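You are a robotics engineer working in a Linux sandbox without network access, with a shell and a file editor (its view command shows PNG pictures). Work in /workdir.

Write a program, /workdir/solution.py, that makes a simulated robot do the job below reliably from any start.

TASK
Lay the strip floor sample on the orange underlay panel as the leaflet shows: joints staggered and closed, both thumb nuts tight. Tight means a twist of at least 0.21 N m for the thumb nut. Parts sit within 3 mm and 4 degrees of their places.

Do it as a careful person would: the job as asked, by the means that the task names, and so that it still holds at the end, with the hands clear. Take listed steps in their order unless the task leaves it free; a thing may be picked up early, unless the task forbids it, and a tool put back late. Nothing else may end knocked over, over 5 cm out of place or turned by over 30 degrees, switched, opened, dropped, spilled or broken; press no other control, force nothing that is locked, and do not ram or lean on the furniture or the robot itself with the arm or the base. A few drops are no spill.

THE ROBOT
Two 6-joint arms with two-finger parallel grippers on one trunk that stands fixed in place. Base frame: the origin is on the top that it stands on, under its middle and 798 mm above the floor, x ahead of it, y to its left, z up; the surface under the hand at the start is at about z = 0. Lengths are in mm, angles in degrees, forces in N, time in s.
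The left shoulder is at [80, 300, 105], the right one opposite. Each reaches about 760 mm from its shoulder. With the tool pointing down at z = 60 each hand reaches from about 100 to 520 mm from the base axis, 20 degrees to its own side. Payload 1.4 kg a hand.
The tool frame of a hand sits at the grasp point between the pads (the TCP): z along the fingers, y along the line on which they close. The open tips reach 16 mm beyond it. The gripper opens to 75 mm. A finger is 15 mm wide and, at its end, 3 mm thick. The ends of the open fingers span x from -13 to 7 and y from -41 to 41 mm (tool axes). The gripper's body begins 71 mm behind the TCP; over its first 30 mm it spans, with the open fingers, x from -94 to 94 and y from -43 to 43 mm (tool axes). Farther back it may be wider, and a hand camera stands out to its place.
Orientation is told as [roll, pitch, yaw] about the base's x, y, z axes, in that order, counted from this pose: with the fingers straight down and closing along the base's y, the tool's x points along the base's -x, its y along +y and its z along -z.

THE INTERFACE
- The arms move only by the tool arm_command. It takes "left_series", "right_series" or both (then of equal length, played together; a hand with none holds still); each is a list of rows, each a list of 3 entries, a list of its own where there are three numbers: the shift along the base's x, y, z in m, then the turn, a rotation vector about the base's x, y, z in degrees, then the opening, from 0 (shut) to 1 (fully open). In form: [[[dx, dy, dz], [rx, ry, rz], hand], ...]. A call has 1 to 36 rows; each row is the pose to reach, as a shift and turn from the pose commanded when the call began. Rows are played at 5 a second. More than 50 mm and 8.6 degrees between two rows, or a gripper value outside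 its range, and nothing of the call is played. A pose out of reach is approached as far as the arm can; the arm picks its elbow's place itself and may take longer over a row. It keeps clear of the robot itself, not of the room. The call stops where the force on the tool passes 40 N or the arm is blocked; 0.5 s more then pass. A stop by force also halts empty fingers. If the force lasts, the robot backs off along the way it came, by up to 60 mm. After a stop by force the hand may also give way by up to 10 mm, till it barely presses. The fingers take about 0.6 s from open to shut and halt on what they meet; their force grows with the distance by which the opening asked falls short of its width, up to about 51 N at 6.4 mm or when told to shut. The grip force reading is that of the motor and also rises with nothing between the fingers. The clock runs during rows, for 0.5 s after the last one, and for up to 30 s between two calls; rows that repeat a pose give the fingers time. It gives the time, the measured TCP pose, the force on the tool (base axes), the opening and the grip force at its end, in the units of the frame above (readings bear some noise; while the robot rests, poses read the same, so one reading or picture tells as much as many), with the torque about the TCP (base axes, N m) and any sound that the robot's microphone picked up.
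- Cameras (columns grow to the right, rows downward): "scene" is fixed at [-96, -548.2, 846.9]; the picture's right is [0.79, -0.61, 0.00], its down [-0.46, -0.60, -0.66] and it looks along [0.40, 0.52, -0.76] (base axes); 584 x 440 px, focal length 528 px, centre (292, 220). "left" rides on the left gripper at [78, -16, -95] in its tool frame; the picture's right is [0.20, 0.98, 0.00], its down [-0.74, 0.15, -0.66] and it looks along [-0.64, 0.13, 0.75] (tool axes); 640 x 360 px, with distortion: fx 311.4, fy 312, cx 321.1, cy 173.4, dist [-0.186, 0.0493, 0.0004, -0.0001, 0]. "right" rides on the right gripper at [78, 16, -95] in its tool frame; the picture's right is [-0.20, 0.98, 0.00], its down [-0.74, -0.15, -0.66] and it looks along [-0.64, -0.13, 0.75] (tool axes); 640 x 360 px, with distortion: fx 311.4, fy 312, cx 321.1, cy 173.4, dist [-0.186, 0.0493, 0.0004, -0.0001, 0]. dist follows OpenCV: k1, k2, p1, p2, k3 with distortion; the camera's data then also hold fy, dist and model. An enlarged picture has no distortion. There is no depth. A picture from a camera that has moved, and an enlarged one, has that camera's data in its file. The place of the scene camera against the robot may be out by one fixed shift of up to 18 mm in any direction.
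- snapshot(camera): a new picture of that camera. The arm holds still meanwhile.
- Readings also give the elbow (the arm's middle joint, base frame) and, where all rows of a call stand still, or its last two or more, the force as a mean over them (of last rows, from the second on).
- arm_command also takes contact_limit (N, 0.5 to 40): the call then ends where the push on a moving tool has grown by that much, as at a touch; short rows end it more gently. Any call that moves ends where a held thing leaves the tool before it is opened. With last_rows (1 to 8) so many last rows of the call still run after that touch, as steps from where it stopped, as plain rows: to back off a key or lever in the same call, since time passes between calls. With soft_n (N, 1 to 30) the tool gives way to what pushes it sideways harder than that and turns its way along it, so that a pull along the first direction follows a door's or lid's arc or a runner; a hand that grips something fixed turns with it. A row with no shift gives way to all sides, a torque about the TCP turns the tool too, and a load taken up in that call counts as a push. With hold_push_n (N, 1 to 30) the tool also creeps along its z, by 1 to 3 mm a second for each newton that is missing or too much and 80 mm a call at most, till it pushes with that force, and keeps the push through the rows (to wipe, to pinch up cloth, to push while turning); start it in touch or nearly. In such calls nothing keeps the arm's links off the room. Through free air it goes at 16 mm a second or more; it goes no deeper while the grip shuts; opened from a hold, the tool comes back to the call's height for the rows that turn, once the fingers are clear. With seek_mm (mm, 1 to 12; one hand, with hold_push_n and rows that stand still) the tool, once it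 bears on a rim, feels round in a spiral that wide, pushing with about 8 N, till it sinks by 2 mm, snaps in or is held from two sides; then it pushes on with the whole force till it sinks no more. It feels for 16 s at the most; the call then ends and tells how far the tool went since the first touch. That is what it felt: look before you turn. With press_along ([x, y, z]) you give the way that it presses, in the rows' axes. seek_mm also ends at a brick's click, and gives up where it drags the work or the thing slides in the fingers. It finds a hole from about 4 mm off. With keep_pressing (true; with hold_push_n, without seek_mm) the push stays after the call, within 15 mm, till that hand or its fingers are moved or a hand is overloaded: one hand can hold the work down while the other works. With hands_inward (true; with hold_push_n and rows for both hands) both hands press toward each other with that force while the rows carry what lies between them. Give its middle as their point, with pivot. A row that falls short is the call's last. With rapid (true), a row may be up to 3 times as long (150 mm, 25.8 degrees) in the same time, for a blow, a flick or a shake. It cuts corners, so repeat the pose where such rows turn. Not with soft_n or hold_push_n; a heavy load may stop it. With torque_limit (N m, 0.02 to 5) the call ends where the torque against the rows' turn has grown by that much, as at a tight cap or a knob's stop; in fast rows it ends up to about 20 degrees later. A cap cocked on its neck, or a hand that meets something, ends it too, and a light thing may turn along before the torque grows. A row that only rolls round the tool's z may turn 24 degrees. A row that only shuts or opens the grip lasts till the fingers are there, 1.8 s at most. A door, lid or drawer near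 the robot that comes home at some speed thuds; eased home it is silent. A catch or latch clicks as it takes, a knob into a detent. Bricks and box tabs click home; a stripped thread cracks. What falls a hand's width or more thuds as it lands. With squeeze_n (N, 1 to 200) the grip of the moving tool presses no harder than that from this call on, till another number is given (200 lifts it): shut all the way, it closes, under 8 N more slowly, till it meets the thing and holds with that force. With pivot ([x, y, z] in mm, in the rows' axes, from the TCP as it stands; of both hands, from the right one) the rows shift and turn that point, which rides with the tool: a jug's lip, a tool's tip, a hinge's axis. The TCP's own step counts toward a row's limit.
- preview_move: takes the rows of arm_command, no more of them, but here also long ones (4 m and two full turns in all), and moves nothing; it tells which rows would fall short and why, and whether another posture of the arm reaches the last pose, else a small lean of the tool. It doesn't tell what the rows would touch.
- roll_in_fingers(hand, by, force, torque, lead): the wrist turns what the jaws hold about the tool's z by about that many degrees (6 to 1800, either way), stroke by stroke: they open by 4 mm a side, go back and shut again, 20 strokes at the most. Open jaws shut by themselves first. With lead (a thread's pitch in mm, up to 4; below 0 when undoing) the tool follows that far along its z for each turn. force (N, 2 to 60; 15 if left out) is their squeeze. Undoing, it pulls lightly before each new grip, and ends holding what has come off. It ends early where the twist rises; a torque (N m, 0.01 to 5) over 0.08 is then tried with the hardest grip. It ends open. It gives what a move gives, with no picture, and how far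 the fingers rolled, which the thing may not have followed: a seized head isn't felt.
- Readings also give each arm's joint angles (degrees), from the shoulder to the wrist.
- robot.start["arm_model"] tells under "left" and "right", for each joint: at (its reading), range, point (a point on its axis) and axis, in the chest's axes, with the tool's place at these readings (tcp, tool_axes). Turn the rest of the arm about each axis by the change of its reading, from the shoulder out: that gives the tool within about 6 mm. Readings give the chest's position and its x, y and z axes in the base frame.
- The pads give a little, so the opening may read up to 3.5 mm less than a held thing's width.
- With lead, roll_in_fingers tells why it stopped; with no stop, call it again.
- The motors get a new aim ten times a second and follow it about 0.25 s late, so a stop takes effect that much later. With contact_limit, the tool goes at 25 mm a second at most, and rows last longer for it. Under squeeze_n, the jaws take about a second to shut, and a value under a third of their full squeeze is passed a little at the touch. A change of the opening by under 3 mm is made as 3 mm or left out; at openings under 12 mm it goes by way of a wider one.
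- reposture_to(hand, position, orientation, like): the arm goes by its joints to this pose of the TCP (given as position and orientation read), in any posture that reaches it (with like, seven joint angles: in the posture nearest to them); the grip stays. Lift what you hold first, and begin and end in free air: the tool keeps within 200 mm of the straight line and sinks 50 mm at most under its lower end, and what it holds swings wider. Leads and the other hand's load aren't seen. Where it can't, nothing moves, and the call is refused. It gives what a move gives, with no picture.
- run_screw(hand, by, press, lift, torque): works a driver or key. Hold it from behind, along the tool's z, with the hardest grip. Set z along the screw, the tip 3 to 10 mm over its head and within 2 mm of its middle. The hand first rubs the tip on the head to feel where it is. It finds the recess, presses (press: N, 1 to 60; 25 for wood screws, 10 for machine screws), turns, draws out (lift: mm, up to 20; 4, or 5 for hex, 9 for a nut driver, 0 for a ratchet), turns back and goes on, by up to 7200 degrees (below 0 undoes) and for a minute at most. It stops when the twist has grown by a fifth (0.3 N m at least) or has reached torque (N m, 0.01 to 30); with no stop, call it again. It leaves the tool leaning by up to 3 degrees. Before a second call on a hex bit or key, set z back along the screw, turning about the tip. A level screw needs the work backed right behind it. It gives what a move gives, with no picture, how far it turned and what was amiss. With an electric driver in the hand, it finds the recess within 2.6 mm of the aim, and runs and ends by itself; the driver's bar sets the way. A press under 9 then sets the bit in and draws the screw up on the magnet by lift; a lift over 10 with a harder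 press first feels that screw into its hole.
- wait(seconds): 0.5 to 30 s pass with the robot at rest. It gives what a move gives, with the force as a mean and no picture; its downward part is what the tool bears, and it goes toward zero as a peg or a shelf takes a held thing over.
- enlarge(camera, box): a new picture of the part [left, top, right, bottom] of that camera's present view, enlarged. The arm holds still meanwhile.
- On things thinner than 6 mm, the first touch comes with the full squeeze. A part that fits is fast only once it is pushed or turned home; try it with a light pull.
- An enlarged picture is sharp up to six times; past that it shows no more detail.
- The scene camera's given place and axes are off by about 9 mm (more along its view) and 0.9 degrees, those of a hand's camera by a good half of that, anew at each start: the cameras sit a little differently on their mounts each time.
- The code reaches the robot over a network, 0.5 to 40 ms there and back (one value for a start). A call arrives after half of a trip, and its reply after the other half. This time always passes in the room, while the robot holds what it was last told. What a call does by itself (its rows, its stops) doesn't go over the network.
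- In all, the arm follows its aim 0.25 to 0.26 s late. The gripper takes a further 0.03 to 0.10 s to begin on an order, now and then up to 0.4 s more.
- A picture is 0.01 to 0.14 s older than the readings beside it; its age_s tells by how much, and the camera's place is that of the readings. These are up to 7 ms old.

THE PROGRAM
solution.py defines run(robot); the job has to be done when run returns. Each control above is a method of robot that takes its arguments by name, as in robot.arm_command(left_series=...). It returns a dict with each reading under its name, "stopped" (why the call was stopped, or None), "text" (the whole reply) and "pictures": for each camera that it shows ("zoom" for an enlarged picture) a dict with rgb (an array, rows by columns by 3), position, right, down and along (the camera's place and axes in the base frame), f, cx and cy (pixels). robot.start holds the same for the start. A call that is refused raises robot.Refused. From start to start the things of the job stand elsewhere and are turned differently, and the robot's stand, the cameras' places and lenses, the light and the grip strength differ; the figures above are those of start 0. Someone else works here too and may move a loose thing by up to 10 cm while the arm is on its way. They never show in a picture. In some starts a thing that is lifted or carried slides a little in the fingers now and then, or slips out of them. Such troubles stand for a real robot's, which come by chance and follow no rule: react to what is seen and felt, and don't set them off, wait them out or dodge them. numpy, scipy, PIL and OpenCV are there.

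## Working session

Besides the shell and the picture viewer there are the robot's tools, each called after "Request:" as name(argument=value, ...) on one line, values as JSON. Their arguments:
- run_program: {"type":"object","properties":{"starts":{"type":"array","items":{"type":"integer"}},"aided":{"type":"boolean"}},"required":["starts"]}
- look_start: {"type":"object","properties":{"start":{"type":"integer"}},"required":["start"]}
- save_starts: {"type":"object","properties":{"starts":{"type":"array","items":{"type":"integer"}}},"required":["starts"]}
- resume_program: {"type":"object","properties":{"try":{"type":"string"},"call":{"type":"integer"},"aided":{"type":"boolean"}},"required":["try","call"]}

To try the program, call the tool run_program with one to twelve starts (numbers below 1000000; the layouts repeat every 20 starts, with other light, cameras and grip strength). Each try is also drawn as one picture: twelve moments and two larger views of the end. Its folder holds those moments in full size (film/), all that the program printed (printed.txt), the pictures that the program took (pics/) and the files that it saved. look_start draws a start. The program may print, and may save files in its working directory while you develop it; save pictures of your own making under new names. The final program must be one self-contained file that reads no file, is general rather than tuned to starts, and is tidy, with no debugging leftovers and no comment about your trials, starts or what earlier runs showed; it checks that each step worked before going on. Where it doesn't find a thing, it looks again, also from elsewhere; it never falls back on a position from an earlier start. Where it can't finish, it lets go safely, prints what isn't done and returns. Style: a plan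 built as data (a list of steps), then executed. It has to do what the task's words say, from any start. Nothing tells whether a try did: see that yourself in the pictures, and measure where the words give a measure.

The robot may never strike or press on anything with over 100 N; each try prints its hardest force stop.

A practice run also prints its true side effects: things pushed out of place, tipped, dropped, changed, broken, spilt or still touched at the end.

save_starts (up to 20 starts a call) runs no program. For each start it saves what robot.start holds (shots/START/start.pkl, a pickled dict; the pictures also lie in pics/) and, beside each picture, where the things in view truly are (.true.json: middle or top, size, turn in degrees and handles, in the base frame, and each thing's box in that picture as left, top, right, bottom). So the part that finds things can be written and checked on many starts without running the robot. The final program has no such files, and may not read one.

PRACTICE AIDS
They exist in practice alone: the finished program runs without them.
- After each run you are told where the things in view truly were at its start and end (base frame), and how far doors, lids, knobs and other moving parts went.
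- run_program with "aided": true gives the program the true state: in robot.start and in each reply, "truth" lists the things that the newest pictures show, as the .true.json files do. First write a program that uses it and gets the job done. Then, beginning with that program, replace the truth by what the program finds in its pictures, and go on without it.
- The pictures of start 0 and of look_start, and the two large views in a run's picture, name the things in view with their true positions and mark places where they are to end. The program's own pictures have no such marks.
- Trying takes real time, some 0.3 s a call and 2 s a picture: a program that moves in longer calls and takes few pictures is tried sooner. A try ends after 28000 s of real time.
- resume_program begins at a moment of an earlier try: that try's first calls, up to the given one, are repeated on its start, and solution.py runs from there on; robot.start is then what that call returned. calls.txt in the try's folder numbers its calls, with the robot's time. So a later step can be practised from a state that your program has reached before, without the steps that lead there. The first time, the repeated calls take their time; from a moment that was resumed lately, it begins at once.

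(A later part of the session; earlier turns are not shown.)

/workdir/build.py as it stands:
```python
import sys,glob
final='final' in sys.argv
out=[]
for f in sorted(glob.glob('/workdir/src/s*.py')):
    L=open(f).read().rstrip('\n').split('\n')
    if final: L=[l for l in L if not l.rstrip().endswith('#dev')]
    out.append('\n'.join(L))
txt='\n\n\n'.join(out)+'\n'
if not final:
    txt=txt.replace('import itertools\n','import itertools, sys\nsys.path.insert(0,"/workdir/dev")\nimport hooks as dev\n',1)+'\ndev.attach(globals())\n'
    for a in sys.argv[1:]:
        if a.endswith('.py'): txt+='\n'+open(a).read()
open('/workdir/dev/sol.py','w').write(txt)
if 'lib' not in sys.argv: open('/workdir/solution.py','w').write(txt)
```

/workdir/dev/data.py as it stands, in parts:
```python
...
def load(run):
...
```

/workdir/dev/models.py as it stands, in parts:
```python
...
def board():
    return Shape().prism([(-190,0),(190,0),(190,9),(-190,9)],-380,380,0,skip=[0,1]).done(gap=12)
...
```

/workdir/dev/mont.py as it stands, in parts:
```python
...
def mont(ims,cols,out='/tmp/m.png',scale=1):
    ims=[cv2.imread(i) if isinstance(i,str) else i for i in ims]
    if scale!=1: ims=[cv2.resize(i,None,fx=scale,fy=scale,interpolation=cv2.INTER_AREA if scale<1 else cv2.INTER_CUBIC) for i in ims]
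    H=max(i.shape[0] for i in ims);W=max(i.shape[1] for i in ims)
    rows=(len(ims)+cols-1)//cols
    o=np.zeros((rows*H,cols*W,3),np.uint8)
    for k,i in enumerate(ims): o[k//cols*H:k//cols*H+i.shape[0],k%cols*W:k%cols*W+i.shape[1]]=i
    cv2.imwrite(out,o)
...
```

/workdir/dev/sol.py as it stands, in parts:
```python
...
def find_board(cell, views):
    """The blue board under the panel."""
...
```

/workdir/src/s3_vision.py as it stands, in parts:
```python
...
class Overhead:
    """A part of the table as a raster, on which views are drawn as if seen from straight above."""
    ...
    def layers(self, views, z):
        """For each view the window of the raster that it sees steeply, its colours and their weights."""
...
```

```bash
cd /workdir; cat src/s6*.py; cat dev/hooks.py dev/data.py dev/d2.py dev/x_survey.py dev/fake.py dev/mont.py
```

```text
# ---------------------------------------------------------------- finding things

# How each part may lie, the rectangle that it then shows from above, and whether it stands tall.
UPRIGHT = np.eye(4)
ON_ITS_BACK = shift(0, -25, 11) @ spin(X, -90)
ON_ITS_FACE = shift(0, 25, 11) @ spin(X, 90)
LOOKS = [(LONG, [UPRIGHT], (145, 46), False), (SHORT, [UPRIGHT], (95, 46), False),
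         (THRESHOLD, [UPRIGHT], (240, 47), False), (SKIRTING, [ON_ITS_BACK, ON_ITS_FACE], (240, 49), False),
         (SKIRTING, [UPRIGHT], (240, 20), True)]
STOCK = {LONG: 4, SHORT: 4, SKIRTING: 1, THRESHOLD: 1, NUT: 2}


def find_board(cell, views):
    """The blue board under the panel."""
    middle = cell.panel.centre
    overhead = Overhead(middle - (420, 620, 0), middle + (420, 620, 0), 8)
    chroma = overhead.chroma(views, BOARD_TOP)
    blueness = chroma[..., 2] - chroma[..., 0]
    wood, blue = np.nanpercentile(blueness, (35, 93))
    merit = np.nan_to_num(np.clip(((blueness - wood) / (blue - wood) - 0.75) * 5, -0.4, 1))
    merit[overhead.under(cell.panel, 0)] = 1
    (_, x, y, yaw), = overhead.peaks(lambda yaw: overhead.filled(merit, (760, 380), yaw), range(-180, 0, 2))
    board = Thing(BOARD, flat(x, y, 0, yaw))
    fit(board, best_views(board, views, 12), (10, 10, 0.5, 0.05, 0.05, 1.5), [cell.panel])
    dev.say('board', round(board.score, 2), board.pose[:3, 3], yaw_of(board.pose))  #dev
    board.pose = levelled(board.pose, 0)
    return board if board.score > 0.45 else None


def find_leaflet(cell, views):
    """The leaflet that leans behind the board."""
    tries = []
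    for along, yaw in itertools.product((-70, -25, 25, 70), (-5, 5)):
        leaflet = Thing(LEAFLET, cell.board.pose @ flat(along, 253, 0, yaw) @ spin(X, LEAFLET_SLOPE))
        seeing = best_views(leaflet, views, 7)
        for across, turn in ((18, 3.5), (4, 1)):
            fit(leaflet, seeing, level_spread(leaflet.pose, across, 1, 0.5, turn), [cell.panel], 0.6)
        tries.append(leaflet)
    leaflet = max(tries, key=lambda leaflet: leaflet.score)
    dev.say('leaflet', np.array([t.score for t in tries]), leaflet.pose[:3, 3], yaw_of(leaflet.pose))  #dev
    return leaflet if leaflet.score > 0.55 else None


def resting_poses(ground, size, x, y, yaw):
    """The poses in which a flat bottom of that size may rest on the ground about there."""
    spots = grid(spaced(2 - size[0] / 2, size[0] / 2 - 2, 4), spaced(2 - size[1] / 2, size[1] / 2 - 2, 4), [0])
    heights = np.round(ground.heights(apply(flat(x, y, 0, yaw), spots)))
    if np.ptp(heights) < 2:
        return [flat(x, y, heights.max(), yaw)]
    poses = []
    for u, v in ((0, 0), (5, 0), (-5, 0), (0, 5), (0, -5)):
        plane = linprog((u, v, 1), -np.c_[spots[:, :2], np.ones(len(spots))], -heights, bounds=(None, None)).x
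        pose = flat(x, y, plane[2], yaw) @ twist(np.r_[0, 0, 0, np.arctan([plane[1], -plane[0]]) / RAD, 0])
        if tilt_of(pose) < 30 and all(norm(untwist(inv(pose) @ other)[3:]) > 3.5 for other in poses):
            poses.append(pose)
    return poses


def nut_poses(ground, x, y):
    """The poses in which a nut may rest about there: upright, or leaning on a step."""
    ring = apply(spin(Z, np.arange(0, 360, 15)), (17, 0, 0))
    heights = ground.heights(ring + (x, y, 0))
    poses = [flat(x, y, z, 0) for z in {round(heights.min()), round(heights.max())}]
    if np.ptp(heights) > 2:
        uphill = (ring * (heights - heights.mean())[:, None]).sum(0)
        for lean, rise in ((13, 9), (28, 11), (46, 12)):
            pose = flat(x, y, heights.min() + rise, np.arctan2(uphill[Y], uphill[X]) / RAD)
            poses.append(pose @ spin(Y, -lean) @ shift(z=-NUT_HEIGHT / 2))
    return poses


def best_fit(shape, poses, views, others):
    """The best match that the shape makes when it starts from each of these poses."""
    tries = [Thing(shape, pose) for pose in poses]
    views = best_views(tries[0], views, 6) if tries else []
    for thing in tries:
        tilt = 5 if shape is NUT else 0.4 + 2 * (np.abs(thing.pose[Z, :3]).max() < 0.9995)
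        fit(thing, views, level_spread(thing.pose, 2.2, 1, tilt, 2), others, 0.25)
    return max(tries, key=lambda thing: thing.score, default=Thing(shape, np.eye(4)))


def overlap(thing, other):
    """Whether two things claim the same space."""
    for a, b in ((thing, other), (other, thing)):
        inner = grid(*(spaced(low + 5, high - 5, 9) for low, high in zip(a.shape.low, a.shape.high)))
        local = apply(inv(b.pose) @ a.pose, inner)
        if ((local > b.shape.low) & (local < b.shape.high)).all(1).any():
            return True
    return False


def find_parts(cell, views, wanted, low, high):
    """Looks between two corners for the parts that are wanted, a count for each shape."""
    overhead = Overhead(low, high, 2)
    known = cell.things()
    ground = Ground([cell.panel, cell.board] + cell.laid, bare=True)
    free = ground.heights(overhead.points(0))
    floors = [0, BOARD_TOP] if not cell.laid and not cell.parts else [0, BOARD_TOP, BOARD_TOP + UNDERLAY, BOARD_TOP + UNDERLAY + 18]
    candidates, edge_maps = [], {}
    for shape, ways, size, tall in LOOKS:
        if wanted.get(shape):
            if tall not in edge_maps:
                rises = (37, 41, 45, 50) if tall else (18, 22)
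                heights = sorted({4 * round((floor + rise) / 4 + 0.01) - 1 for floor in floors for rise in rises})
                edge_maps[tall] = overhead.edges(views, heights)
            peaks = overhead.peaks(lambda yaw: overhead.outlined(edge_maps[tall], size, yaw), range(0, 180, 3),
                                   4 + 3 * wanted[shape], 22)
            for merit, x, y, yaw in peaks:
                if merit > 0.2:
                    poses = [pose @ spin(Z, turn) @ way for pose in resting_poses(ground, size, x, y, yaw)
                             for turn in (0, 180) for way in ways]
                    candidates.append(best_fit(shape, poses, views, known))
                    candidates[-1].merit = merit
    if wanted.get(NUT):
        chroma = overhead.chroma(views, 17)
        yellowness = np.nan_to_num(3 * chroma[..., 1] - 1)
        ring = np.hypot(*(side + 20 for side in overhead.stamp((40, 40), 0)))
        rating = overhead.mean(yellowness, ring < 13) - overhead.mean(yellowness, (ring > 18) & (ring < 24))
        for merit, x, y, _ in overhead.peaks(lambda _: rating, [0], 8, 22):
            candidates.append(best_fit(NUT, nut_poses(ground, x, y), views, known))
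            candidates[-1].merit = merit
    return candidates
import pickle,time,os,numpy as np,cv2
np.set_printoptions(precision=2,suppress=True,linewidth=200)
G={};MOT=[];LOG=[];N=[0];T0=time.process_time()
def attach(g): G['g']=g
def motion(arm,batch,options):
    r=arm.reply
    MOT.append(dict(arm=arm.name,rows=arm.read_joints(batch),q=arm.q,force=r.get(arm.name+'_wrist_force'),torque=r.get(arm.name+'_torque'),opt=options,stopped=r['stopped'],clock=r['clock'],load=arm.load is not None,width=arm.width))
    if r['stopped']: print('   STOP',arm.name,r['clock'],r['stopped'])
def say(*a):
    with open('log.txt','a') as f: print(*a,file=f)
def cpu(): return round(time.process_time()-T0,1)
def save(name,obj): pickle.dump(obj,open(name,'wb'))
def draw(view,things,scale=1,cover=True,colour=(0,255,0),others=()):
    g=G['g'];im=cv2.resize(view.rgb[:,:,::-1],None,fx=scale,fy=scale,interpolation=cv2.INTER_CUBIC)
    if cover:
        c,_=cv2.findContours(cv2.resize(view.covered,None,fx=scale,fy=scale,interpolation=cv2.INTER_NEAREST),cv2.RETR_LIST,cv2.CHAIN_APPROX_SIMPLE);cv2.drawContours(im,c,-1,(255,255,0),1)
    for t in things:
        i,_=g['visible_edges'](t,view,[o for o in list(things)+list(others) if o is not t])
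        if not len(i): continue
        sh=t.shape;A,B=[view.pixels(g['apply'](t.pose,sh.points[i]+sh.steps[i]*f)) for f in(-.25,.25)]
        for a,b in zip(A,B): cv2.line(im,tuple((((a+.5)*scale-.5)*16).astype(int)),tuple((((b+.5)*scale-.5)*16).astype(int)),colour,1,cv2.LINE_AA,4)
    return im
import pickle,glob,json,numpy as np,sol,re
from sol import *
from mont import mont
def load(run):
    if isinstance(run,int): run=sorted(glob.glob(f'/workdir/runs/*_start{run}/survey.pkl'))[-1]
    d=pickle.load(open(run,'rb'))
    class R: start=d['start']
    c=Cell(R);c.panel=Thing(PANEL,d['panel'])
    for a,e in zip(c.arms,d['errors']): a.errors=e
    V=[]
    for v in d['views']:
        a=c.arms[v['arm']=='right'];w=View(v['pic'],a.camera(v['q']));w.arm,w.q=a,v['q'];w.cover(a.blinds(),2);V.append(w)
    return c,V,d
AB={'long floor strip':LONG,'short floor strip':SHORT,'skirting board':SKIRTING,'threshold bar':THRESHOLD,'thumb nut':NUT,'blue work board':BOARD,'strip floor leaflet':LEAFLET}
def truth(n,panel):
    T={}
    for c in ['scene','left','right']:
        for t in json.load(open(f'/workdir/shots/{n%20}/pics/000_{c}.true.json'))['things']: T[t['name'],tuple(t['centre'])]=t
    p=[t for t in T.values() if t['name']=='underlay panel'][0]
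    G=levelled(panel,0)@inv(flat(p['centre'][0],p['centre'][1],0,p['yaw']))
    return [(AB[t['name']],apply(G,t['centre']),t['yaw']+yaw_of(G),t['tilt']) for t in T.values() if t['name'] in AB]
from data import *
import time,sys
dev.say=lambda *a: 0
for n in map(int,sys.argv[1:]):
    c,V,d=load(n);t=time.time();T=truth(n,c.panel.pose)
    c.board=find_board(c,V);c.leaflet=find_leaflet(c,V);t1=time.time()-t
    tb=[x for x in T if x[0] is BOARD][0];tl=[x for x in T if x[0] is LEAFLET]
    print(n,'board',c.board.score.round(2),(c.board.pose[:2,3]-tb[1][:2]).round(1),'leaf',c.leaflet and (c.leaflet.score.round(2),tl and (apply(levelled(c.leaflet.pose,0),(0,96.5,0))-tl[0][1])[:2].round()))
    m=c.board.centre
    C=find_parts(c,V,STOCK,m-(330,560,0),m+(380,560,0));print('  time',round(t1,1),round(time.time()-t,1))
    for sh in STOCK:
        o=[]
        for x in sorted([x for x in C if x.shape is sh],key=lambda x:-x.score)[:STOCK[sh]+3]:
            tt=min([y for y in T if y[0] is sh],key=lambda y:norm(y[1]-x.centre));e=norm(tt[1]-x.centre)
            dy=(yaw_of(x.pose)-tt[2]+180)%360-180
            o.append(f"{x.score:.2f}/{x.merit:.2f}"+(f"[{e:.0f}mm {dy:.0f}d t{tilt_of(x.pose):.0f}/{tt[3]}]" if e<8 else f"x{e:.0f}"))
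        print('  ',sh.name[:5],*o)
def run(robot):
    cell=Cell(robot)
    raw=[];look=Cell.look
    def look2(self,arm):
        v=look(self,arm);raw.append(v);return v
    Cell.look=look2
    try:
        views=calibrate(cell)
        print('panel',cell.panel.pose[:3,3],yaw_of(cell.panel.pose),'clock',cell.arms[1].reply['clock'],'cpu',dev.cpu())
    finally:
        out=[dict(arm=v.arm.name,q=v.q,pic=dict(rgb=v.rgb,f=v.focal[0],fy=v.focal[1],cx=v.middle[0]+.5,cy=v.middle[1]+.5,dist=v.bend)) for v in raw]
        dev.save('survey.pkl',dict(views=out,errors=[a.errors for a in cell.arms],panel=cell.panel and cell.panel.pose,start=robot.start,mot=dev.MOT))
# kinematic stand-in for the robot, with blank pictures
import pickle,numpy as np,sol
from scipy.spatial.transform import Rotation
class Fake:
    def __init__(s,n=0):
        s.start=pickle.load(open(f'/workdir/shots/{n}/start.pkl','rb'));s.r=dict(s.start);s.t=0
        s.M={}
        for h in('left','right'):
            a=sol.Arm(s,h);s.M[h]=a.read_pose(a.q)
    def rep(s):
        for h,M in s.M.items():
            s.r[h+'_position']=M[:3,3].tolist();s.r[h+'_orientation']=Rotation.from_matrix((M@sol.inv(sol.FINGERS_DOWN))[:3,:3]).as_euler('xyz',degrees=True).tolist()
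        s.r['clock']=s.t;return dict(s.r)
    def arm_command(s,**k):
        for h in s.M:
            if h+'_series' in k:
                R=k[h+'_series'];P=[s.M[h]]+[sol.stepped(s.M[h],np.r_[np.array(r[0])*1000,r[1]]) for r in R]
                d=sol.between(np.array(P[:-1]),np.array(P[1:]));assert sol.norm(d[:,:3]).max()<50 and sol.norm(d[:,3:]).max()<8.6,d
                s.M[h]=P[-1];s.t+=len(R)*.2+.5
        return s.rep()
    def reposture_to(s,hand,position,orientation):
        r,p,y=orientation;s.M[hand]=sol.shift(*position)@sol.spin(2,y)@sol.spin(1,p)@sol.spin(0,r)@sol.FINGERS_DOWN;return s.rep()
    def snapshot(s,camera): return s.start
import sys,cv2,numpy as np
def mont(ims,cols,out='/tmp/m.png',scale=1):
    ims=[cv2.imread(i) if isinstance(i,str) else i for i in ims]
    if scale!=1: ims=[cv2.resize(i,None,fx=scale,fy=scale,interpolation=cv2.INTER_AREA if scale<1 else cv2.INTER_CUBIC) for i in ims]
    H=max(i.shape[0] for i in ims);W=max(i.shape[1] for i in ims)
    rows=(len(ims)+cols-1)//cols
    o=np.zeros((rows*H,cols*W,3),np.uint8)
    for k,i in enumerate(ims): o[k//cols*H:k//cols*H+i.shape[0],k%cols*W:k%cols*W+i.shape[1]]=i
    cv2.imwrite(out,o)
if __name__=='__main__':
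    mont(sys.argv[3:],int(sys.argv[1]),scale=float(sys.argv[2]))
```

View /workdir/start0/pics/000_scene.png

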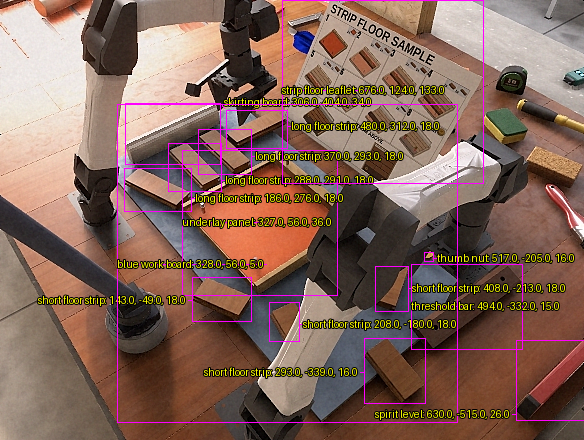

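```bash
cd /workdir; ls runs | head -40; df -h /workdir | tail -1; python3 dev/mont.py 4 0.8 $(for n in 1 2 3 4 5 6 7 8 9 10 11 12; do echo shots/$n/pics/000_scene.png; done); cat shots/0/pics/000_scene.true.json | head -c 3000
```

```text
002_start0
003_start0
004_start0
005_start0
006_start0
006_start14
007_start0
008_start14
009_start100
009_start103
009_start112
009_start113
010_start101
010_start102
010_start104
010_start105
010_start106
010_start107
010_start108
010_start109
010_start110
010_start111
010_start114
010_start115
/dev/vda        252G  2.4G   79G   3% /
{"time_s": 0.0, "things": [{"name": "underlay panel", "centre": [327.0, 56.0, 36.0], "size": [262.0, 255.0, 54.0], "yaw": -89.0, "tilt": 0, "foot_top_z": [9.0, 63.0], "box": [182, 150, 337, 295]}, {"name": "long floor strip", "centre": [186.0, 276.0, 18.0], "size": [145.0, 50.0, 18.0], "yaw": -70.0, "tilt": 0, "foot_top_z": [9.0, 27.0], "box": [124, 168, 191, 211]}, {"name": "short floor strip", "centre": [143.0, -49.0, 18.0], "size": [95.0, 50.0, 18.0], "yaw": -64.0, "tilt": 0, "foot_top_z": [9.0, 27.0], "box": [192, 277, 251, 321]}, {"name": "short floor strip", "centre": [293.0, -339.0, 16.0], "size": [95.0, 50.0, 18.0], "yaw": -92.0, "tilt": 8, "foot_top_z": [0.0, 32.0], "box": [364, 338, 425, 403]}, {"name": "long floor strip", "centre": [288.0, 291.0, 18.0], "size": [145.0, 50.0, 18.0], "yaw": -90.0, "tilt": 0, "foot_top_z": [9.0, 27.0], "box": [168, 143, 221, 191]}, {"name": "long floor strip", "centre": [370.0, 293.0, 18.0], "size": [145.0, 50.0, 18.0], "yaw": -89.0, "tilt": 0, "foot_top_z": [9.0, 27.0], "box": [198, 129, 251, 174]}, {"name": "short floor strip", "centre": [208.0, -180.0, 18.0], "size": [95.0, 50.0, 18.0], "yaw": -100.0, "tilt": 0, "foot_top_z": [9.0, 27.0], "box": [269, 302, 299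, 341]}, {"name": "short floor strip", "centre": [408.0, -213.0, 18.0], "size": [95.0, 50.0, 18.0], "yaw": -151.0, "tilt": 0, "foot_top_z": [9.0, 27.0], "box": [375, 266, 408, 311]}, {"name": "long floor strip", "centre": [480.0, 312.0, 18.0], "size": [145.0, 50.0, 18.0], "yaw": 0.0, "tilt": 0, "foot_top_z": [9.0, 27.0], "box": [226, 110, 287, 148]}, {"name": "skirting board", "centre": [306.0, 404.0, 34.0], "size": [240.0, 22.0, 50.0], "yaw": 1.0, "tilt": 0, "foot_top_z": [9.0, 59.0], "box": [125, 103, 220, 164]}, {"name": "threshold bar", "centre": [494.0, -332.0, 15.0], "size": [240.0, 49.0, 18.0], "yaw": 178.0, "tilt": 15, "foot_top_z": [-1.0, 32.0], "box": [411, 264, 522, 349]}, {"name": "thumb nut", "centre": [518.0, 395.0, 12.0], "size": [30.0, 30.0, 14.0], "yaw": -25.0, "tilt": 47, "foot_top_z": [-7.0, 31.0]}, {"name": "thumb nut", "centre": [517.0, -205.0, 16.0], "size": [30.0, 30.0, 14.0], "yaw": -82.0, "tilt": 0, "foot_top_z": [9.0, 23.0], "box": [424, 252, 433, 261]}, {"name": "blue work board", "centre": [328.0, 56.0, 5.0], "size": [760.0, 380.0, 9.0], "yaw": -89.0, "tilt": 0, "foot_top_z": [0.0, 9.0], "box": [117, 104, 457, 422]}, {"name": "strip floor leaflet", "centre": [676.0, 124.0, 133.0], "size": [420.0, 193.0, 265.0], "yaw": -87.0, "tilt": 0, "foot_top_z": [0.0, 265.0], "box": [282, 0, 483, 183]}, {"name": "spirit level", "centre": [630.0, -515.0, 26.0], "size": [450.0, 22.0, 52.0], "yaw": 0.0, "tilt": 0, "foot_top_z": [0.0, 52.0], "box": [516, 340, 584, 420]}]}
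```

View /tmp/m.png

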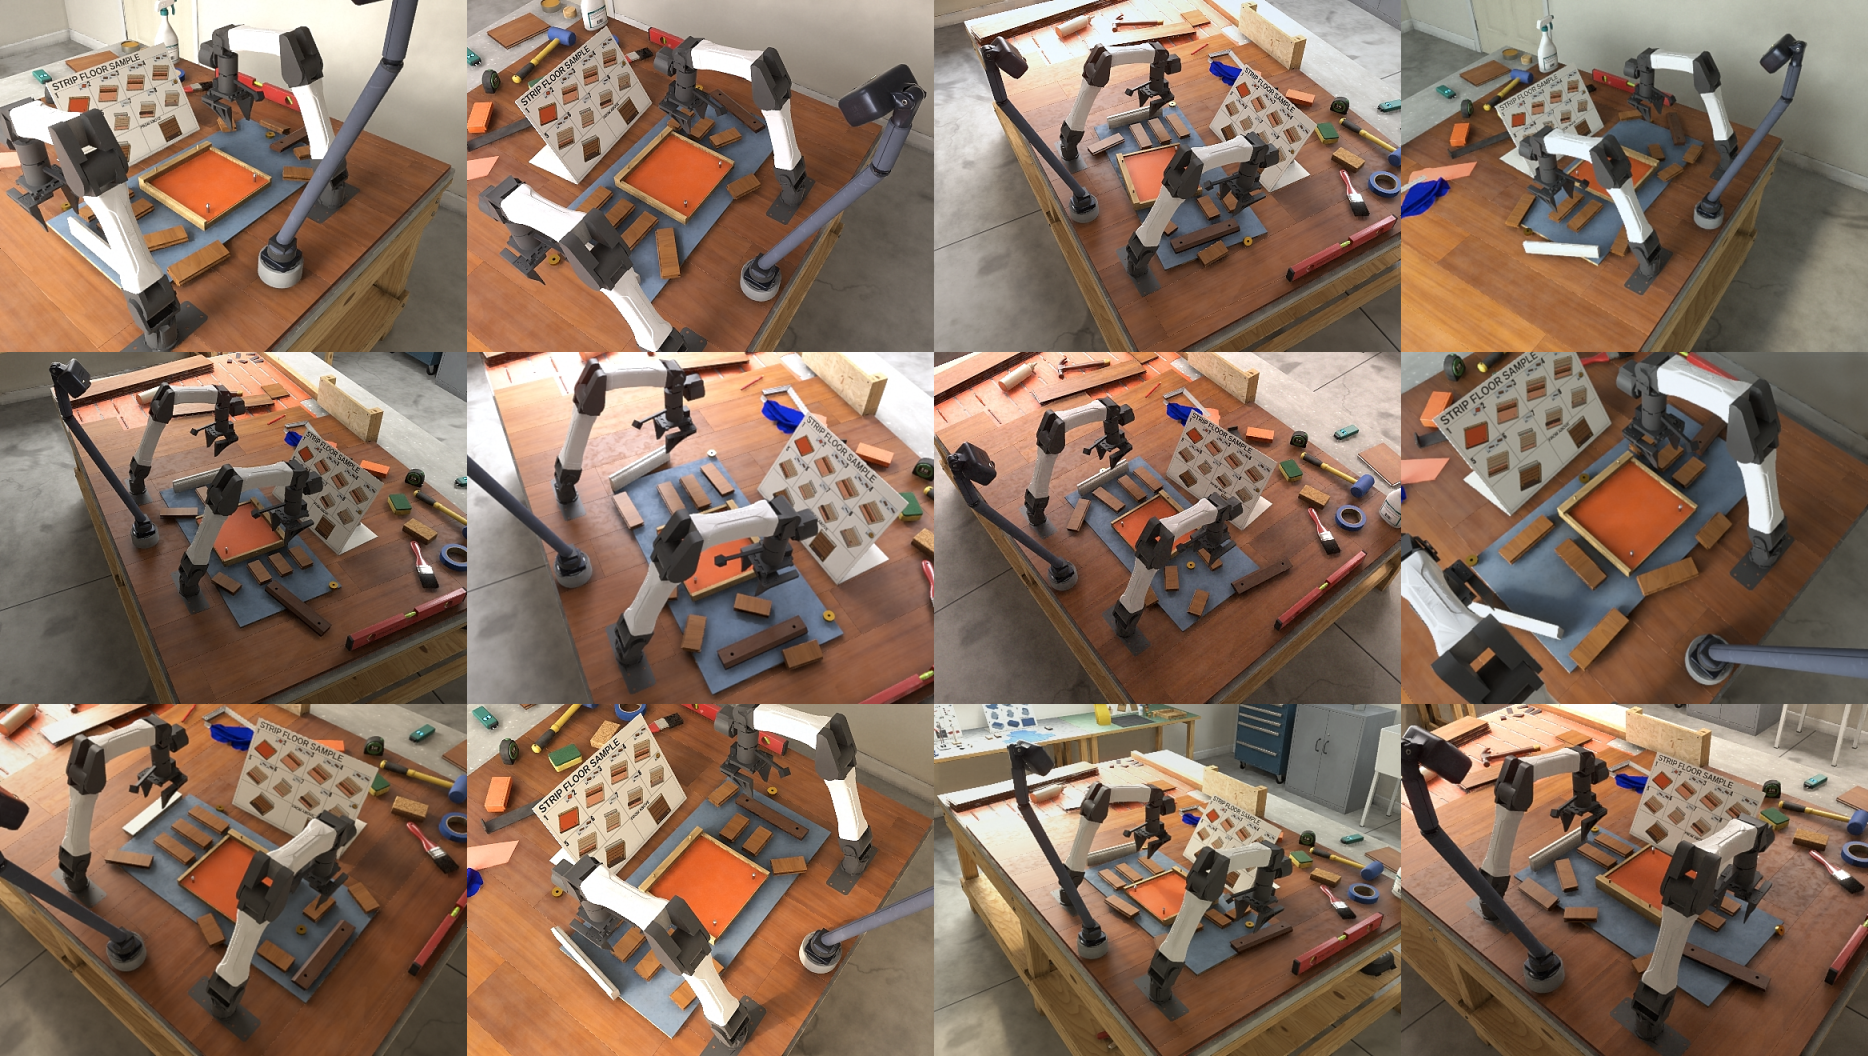

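```bash
cd /workdir; cat > /tmp/lay.py <<'E'
import json,numpy as np
for n in range(20):
    T={}
    for c in ['scene','left','right']:
        for t in json.load(open(f'/workdir/shots/{n}/pics/000_{c}.true.json'))['things']: T[t['name'],tuple(t['centre'])]=t
    ab={'underlay panel':'P','long floor strip':'L','short floor strip':'S','skirting board':'K','threshold bar':'T','thumb nut':'N','spirit level':'lev','blue work board':'B','strip floor leaflet':'leaf'}
    o=[]
    for t in sorted(T.values(),key=lambda t:list(ab).index(t['name']) if t['name'] in ab else 99):
        if ab.get(t['name']) in('B','leaf'): continue
        o.append(f"{ab.get(t['name'],t['name'])}({t['centre'][0]:.0f},{t['centre'][1]:.0f},{t['yaw']:.0f}"+(f",t{t['tilt']}" if t['tilt'] else '')+")")
    print(n,*o)
E
python3 /tmp/lay.py
```

```text
0 P(327,56,-89) L(186,276,-70) L(288,291,-90) L(370,293,-89) L(480,312,0) S(143,-49,-64) S(293,-339,-92,t8) S(208,-180,-100) S(408,-213,-151) K(306,404,1) T(494,-332,178,t15) N(518,395,-25,t47) N(517,-205,-82) lev(630,-515,0)
1 P(341,-100,-90) L(265,141,-114) L(142,116,-96,t14) L(388,136,-90) L(471,136,-89) S(185,-324,37) S(412,-490,-178,t15) S(232,-443,61) S(536,-388,142,t10) K(327,249,0) T(315,-493,91,t4) N(545,211,148,t12) N(383,-431,-172) lev(630,-665,0)
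2 P(385,-168,-90) L(244,66,133) L(351,68,-91) L(433,68,-90) L(515,67,-89) S(342,-385,-118) S(191,-245,-111,t14) S(431,-379,-89) S(513,-379,-90) K(372,181,0) T(384,-523,-18) N(482,247,125) N(555,-545,-85)
3 P(302,16,79) L(203,269,6) L(345,247,-97) L(426,239,-96) L(508,231,-94) S(296,-377,4,t15) S(214,-192,105) S(383,-206,-94) S(465,-214,-96) K(376,358,-6) T(312,-304,-6) N(561,368,-68) N(425,-387,-141,t45) lev(680,-565,0)
4 P(406,-2,180) L(191,239,-78,t12) L(357,236,-91) L(438,236,-90) L(563,336,107) S(202,-278,-86) S(328,-203,-45) S(221,-126,-106) S(562,-370,48) K(327,403,25,t6) T(347,-394,128,t4) N(480,395,31) N(470,-388,8,t46) lev(680,-565,0)
5 P(330,-132,-89) L(161,72,156) L(292,104,-90) L(374,105,-89) L(521,214,-4,t7) S(179,-340,118) S(299,-343,-88) S(381,-342,-88) S(462,-341,-89) K(310,217,1) T(342,-526,-71,t4) N(524,152,2,t43) N(496,-500,95)
6 P(392,-102,-90) L(213,147,-86) L(356,134,-91) L(438,134,-90) L(530,156,95) S(228,-322,-125) S(406,-313,140) S(196,-170,155,t9) S(451,-489,-5,t18) K(316,300,19,t7) T(379,-418,0) N(568,278,-107) N(572,-426,50)
7 P(391,-50,-90) L(195,203,37,t7) L(332,196,99) L(438,186,-90) L(521,186,-89) S(193,-241,-101,t14) S(297,-250,-125) S(309,-385,-150) S(461,-272,-96) K(377,299,0) T(562,-441,171,t11) N(404,349,-151) N(387,-252,-97) lev(680,-615,0)
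8 P(391,-150,-90) L(208,133,92) L(195,-86,-114,t10) L(373,37,-2) L(521,86,-89) S(195,-264,91,t17) S(357,-361,-89) S(439,-361,-89) S(521,-361,-90) K(380,244,-153,t7) T(414,-548,-81,t4) N(574,219,24) N(556,-144,-3)
9 P(384,-68,-89) L(224,245,120) L(343,167,-90) L(425,169,-89) L(507,171,-87) S(256,-314,92) S(201,-127,67) S(462,-312,-3) S(574,-390,67) K(414,342,-177,t90) T(347,-409,-179) N(577,184,-165,t14) N(366,-317,-42) lev(680,-615,0)
10 P(358,15,-90) L(204,253,83) L(324,251,-91) L(406,251,-90) L(488,250,-89) S(206,-180,45) S(322,-196,-89) S(404,-196,-89) S(510,-287,-96) K(458,383,-8) T(342,-301,0) N(674,279,-105) N(397,-393,88) lev(680,-565,0)
11 P(380,85,-89) L(258,318,-89) L(340,320,-90) L(191,133,-80) L(449,319,-93) S(314,-111,177) S(189,-139,-112,t12) S(432,-125,-88) S(521,-138,-176) K(363,495,-5) T(492,-288,-5) N(528,478,-52,t14) N(502,-218,-73) lev(680,-465,0)
12 P(454,5,89) L(189,247,-92,t17) L(305,247,-121) L(437,239,-91) L(519,238,-89) S(204,-189,-23) S(212,83,130) S(433,-208,-89) S(515,-209,-91) K(377,353,0) T(319,-337,100) N(547,354,-90) N(533,-384,57,t51) lev(680,-565,0)
13 P(391,200,-90) L(190,422,-1,t6) L(357,436,-91) L(438,436,-90) L(521,436,-89) S(203,200,123) S(363,-162,-64) S(460,-186,107,t9) S(585,-196,119,t8) K(361,576,165) T(215,-85,122) N(516,586,-160,t51) N(453,-69,149) lev(680,-365,0)
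14 P(391,-50,-90) L(274,186,-91) L(357,186,-91) L(438,186,-90) L(521,186,-89) S(196,-199,132,t9) S(357,-261,-89) S(439,-261,-89) S(520,-261,-90) K(329,376,-6,t90) T(377,-366,0) N(591,193,-13,t14) N(532,-441,129,t13) lev(680,-615,0)
15 P(391,0,-90) L(299,285,-173) L(195,69,-75,t12) L(438,236,-90) L(562,274,-160) S(255,-219,-119) S(357,-211,-89) S(494,-196,36) S(593,-312,-83,t13) K(377,349,0) T(283,-339,4) N(379,163,-159) N(481,-387,-82,t46) lev(680,-565,0)
16 P(391,0,-90) L(227,205,-150) L(357,236,-91) L(438,236,-90) L(521,236,-89) S(188,-128,-166,t8) S(357,-211,-89) S(439,-211,-89) S(563,-280,163) K(377,349,0) T(389,-395,-107,t4) N(281,301,102) N(279,-334,90) lev(680,-565,0)
17 P(391,-100,-90) L(216,160,58) L(357,136,-91) L(438,136,-90) L(521,136,-89) S(223,-311,-70) S(192,-158,-145,t9) S(507,-301,130) S(446,-481,-3) K(412,295,-1) T(377,-416,0) N(573,-388,136)
18 P(428,13,3) L(196,167,-91,t22) L(357,236,-91) L(438,236,-90) L(521,236,-89) S(203,-231,-3) S(314,-165,-172) S(189,-21,109,t10) S(515,-228,150) K(342,367,-16) T(370,-370,-28) N(547,352,-90) N(540,-347,3) lev(680,-565,0)
19 P(448,-167,89) L(185,95,-16,t6) L(357,86,-91) L(438,86,-90) L(521,86,-89) S(222,-365,172) S(357,-361,-89) S(457,-370,150) S(588,-403,-171,t9) K(377,199,0) T(337,-548,43,t4) N(552,237,179,t44) N(554,-518,-120)
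```

```bash
cd /workdir; export OMP_NUM_THREADS=1 OPENBLAS_NUM_THREADS=1; python3 build.py lib; cat > dev/d3.py <<'E'
from data import *
import sys
dev.say=lambda *a: 0
ims=[]
for n in map(int,sys.argv[1:]):
    c,V,d=load(n);c.board=find_board(c,V);m=c.board.centre
    o=Overhead(m-(330,560,0),m+(380,560,0),2)
    tot=np.zeros(o.xs.shape);W=np.zeros(o.xs.shape);col=np.zeros(o.xs.shape+(3,))
    for w,cl,wt in o.layers(V,25):
        l=np.log(cl.min(-1)+10)
        tot[w]+=wt*l;W[w]+=wt;col[w]+=wt[...,None]*cl
    a=tot/np.maximum(W,1e-3);col/=np.maximum(W,1e-3)[...,None]
    g=np.clip((a-3.3)*110,0,255).astype(np.uint8)
    ims+=[np.ascontiguousarray(np.transpose(x,(1,0,2))[::-1,::-1]) for x in (col[...,::-1].astype(np.uint8),np.dstack([g]*3))]
mont(ims,4,scale=0.85)
E
cd dev; python3 d3.py 100 101 104 106 108 109 112 113
```

```text
(no output)
```

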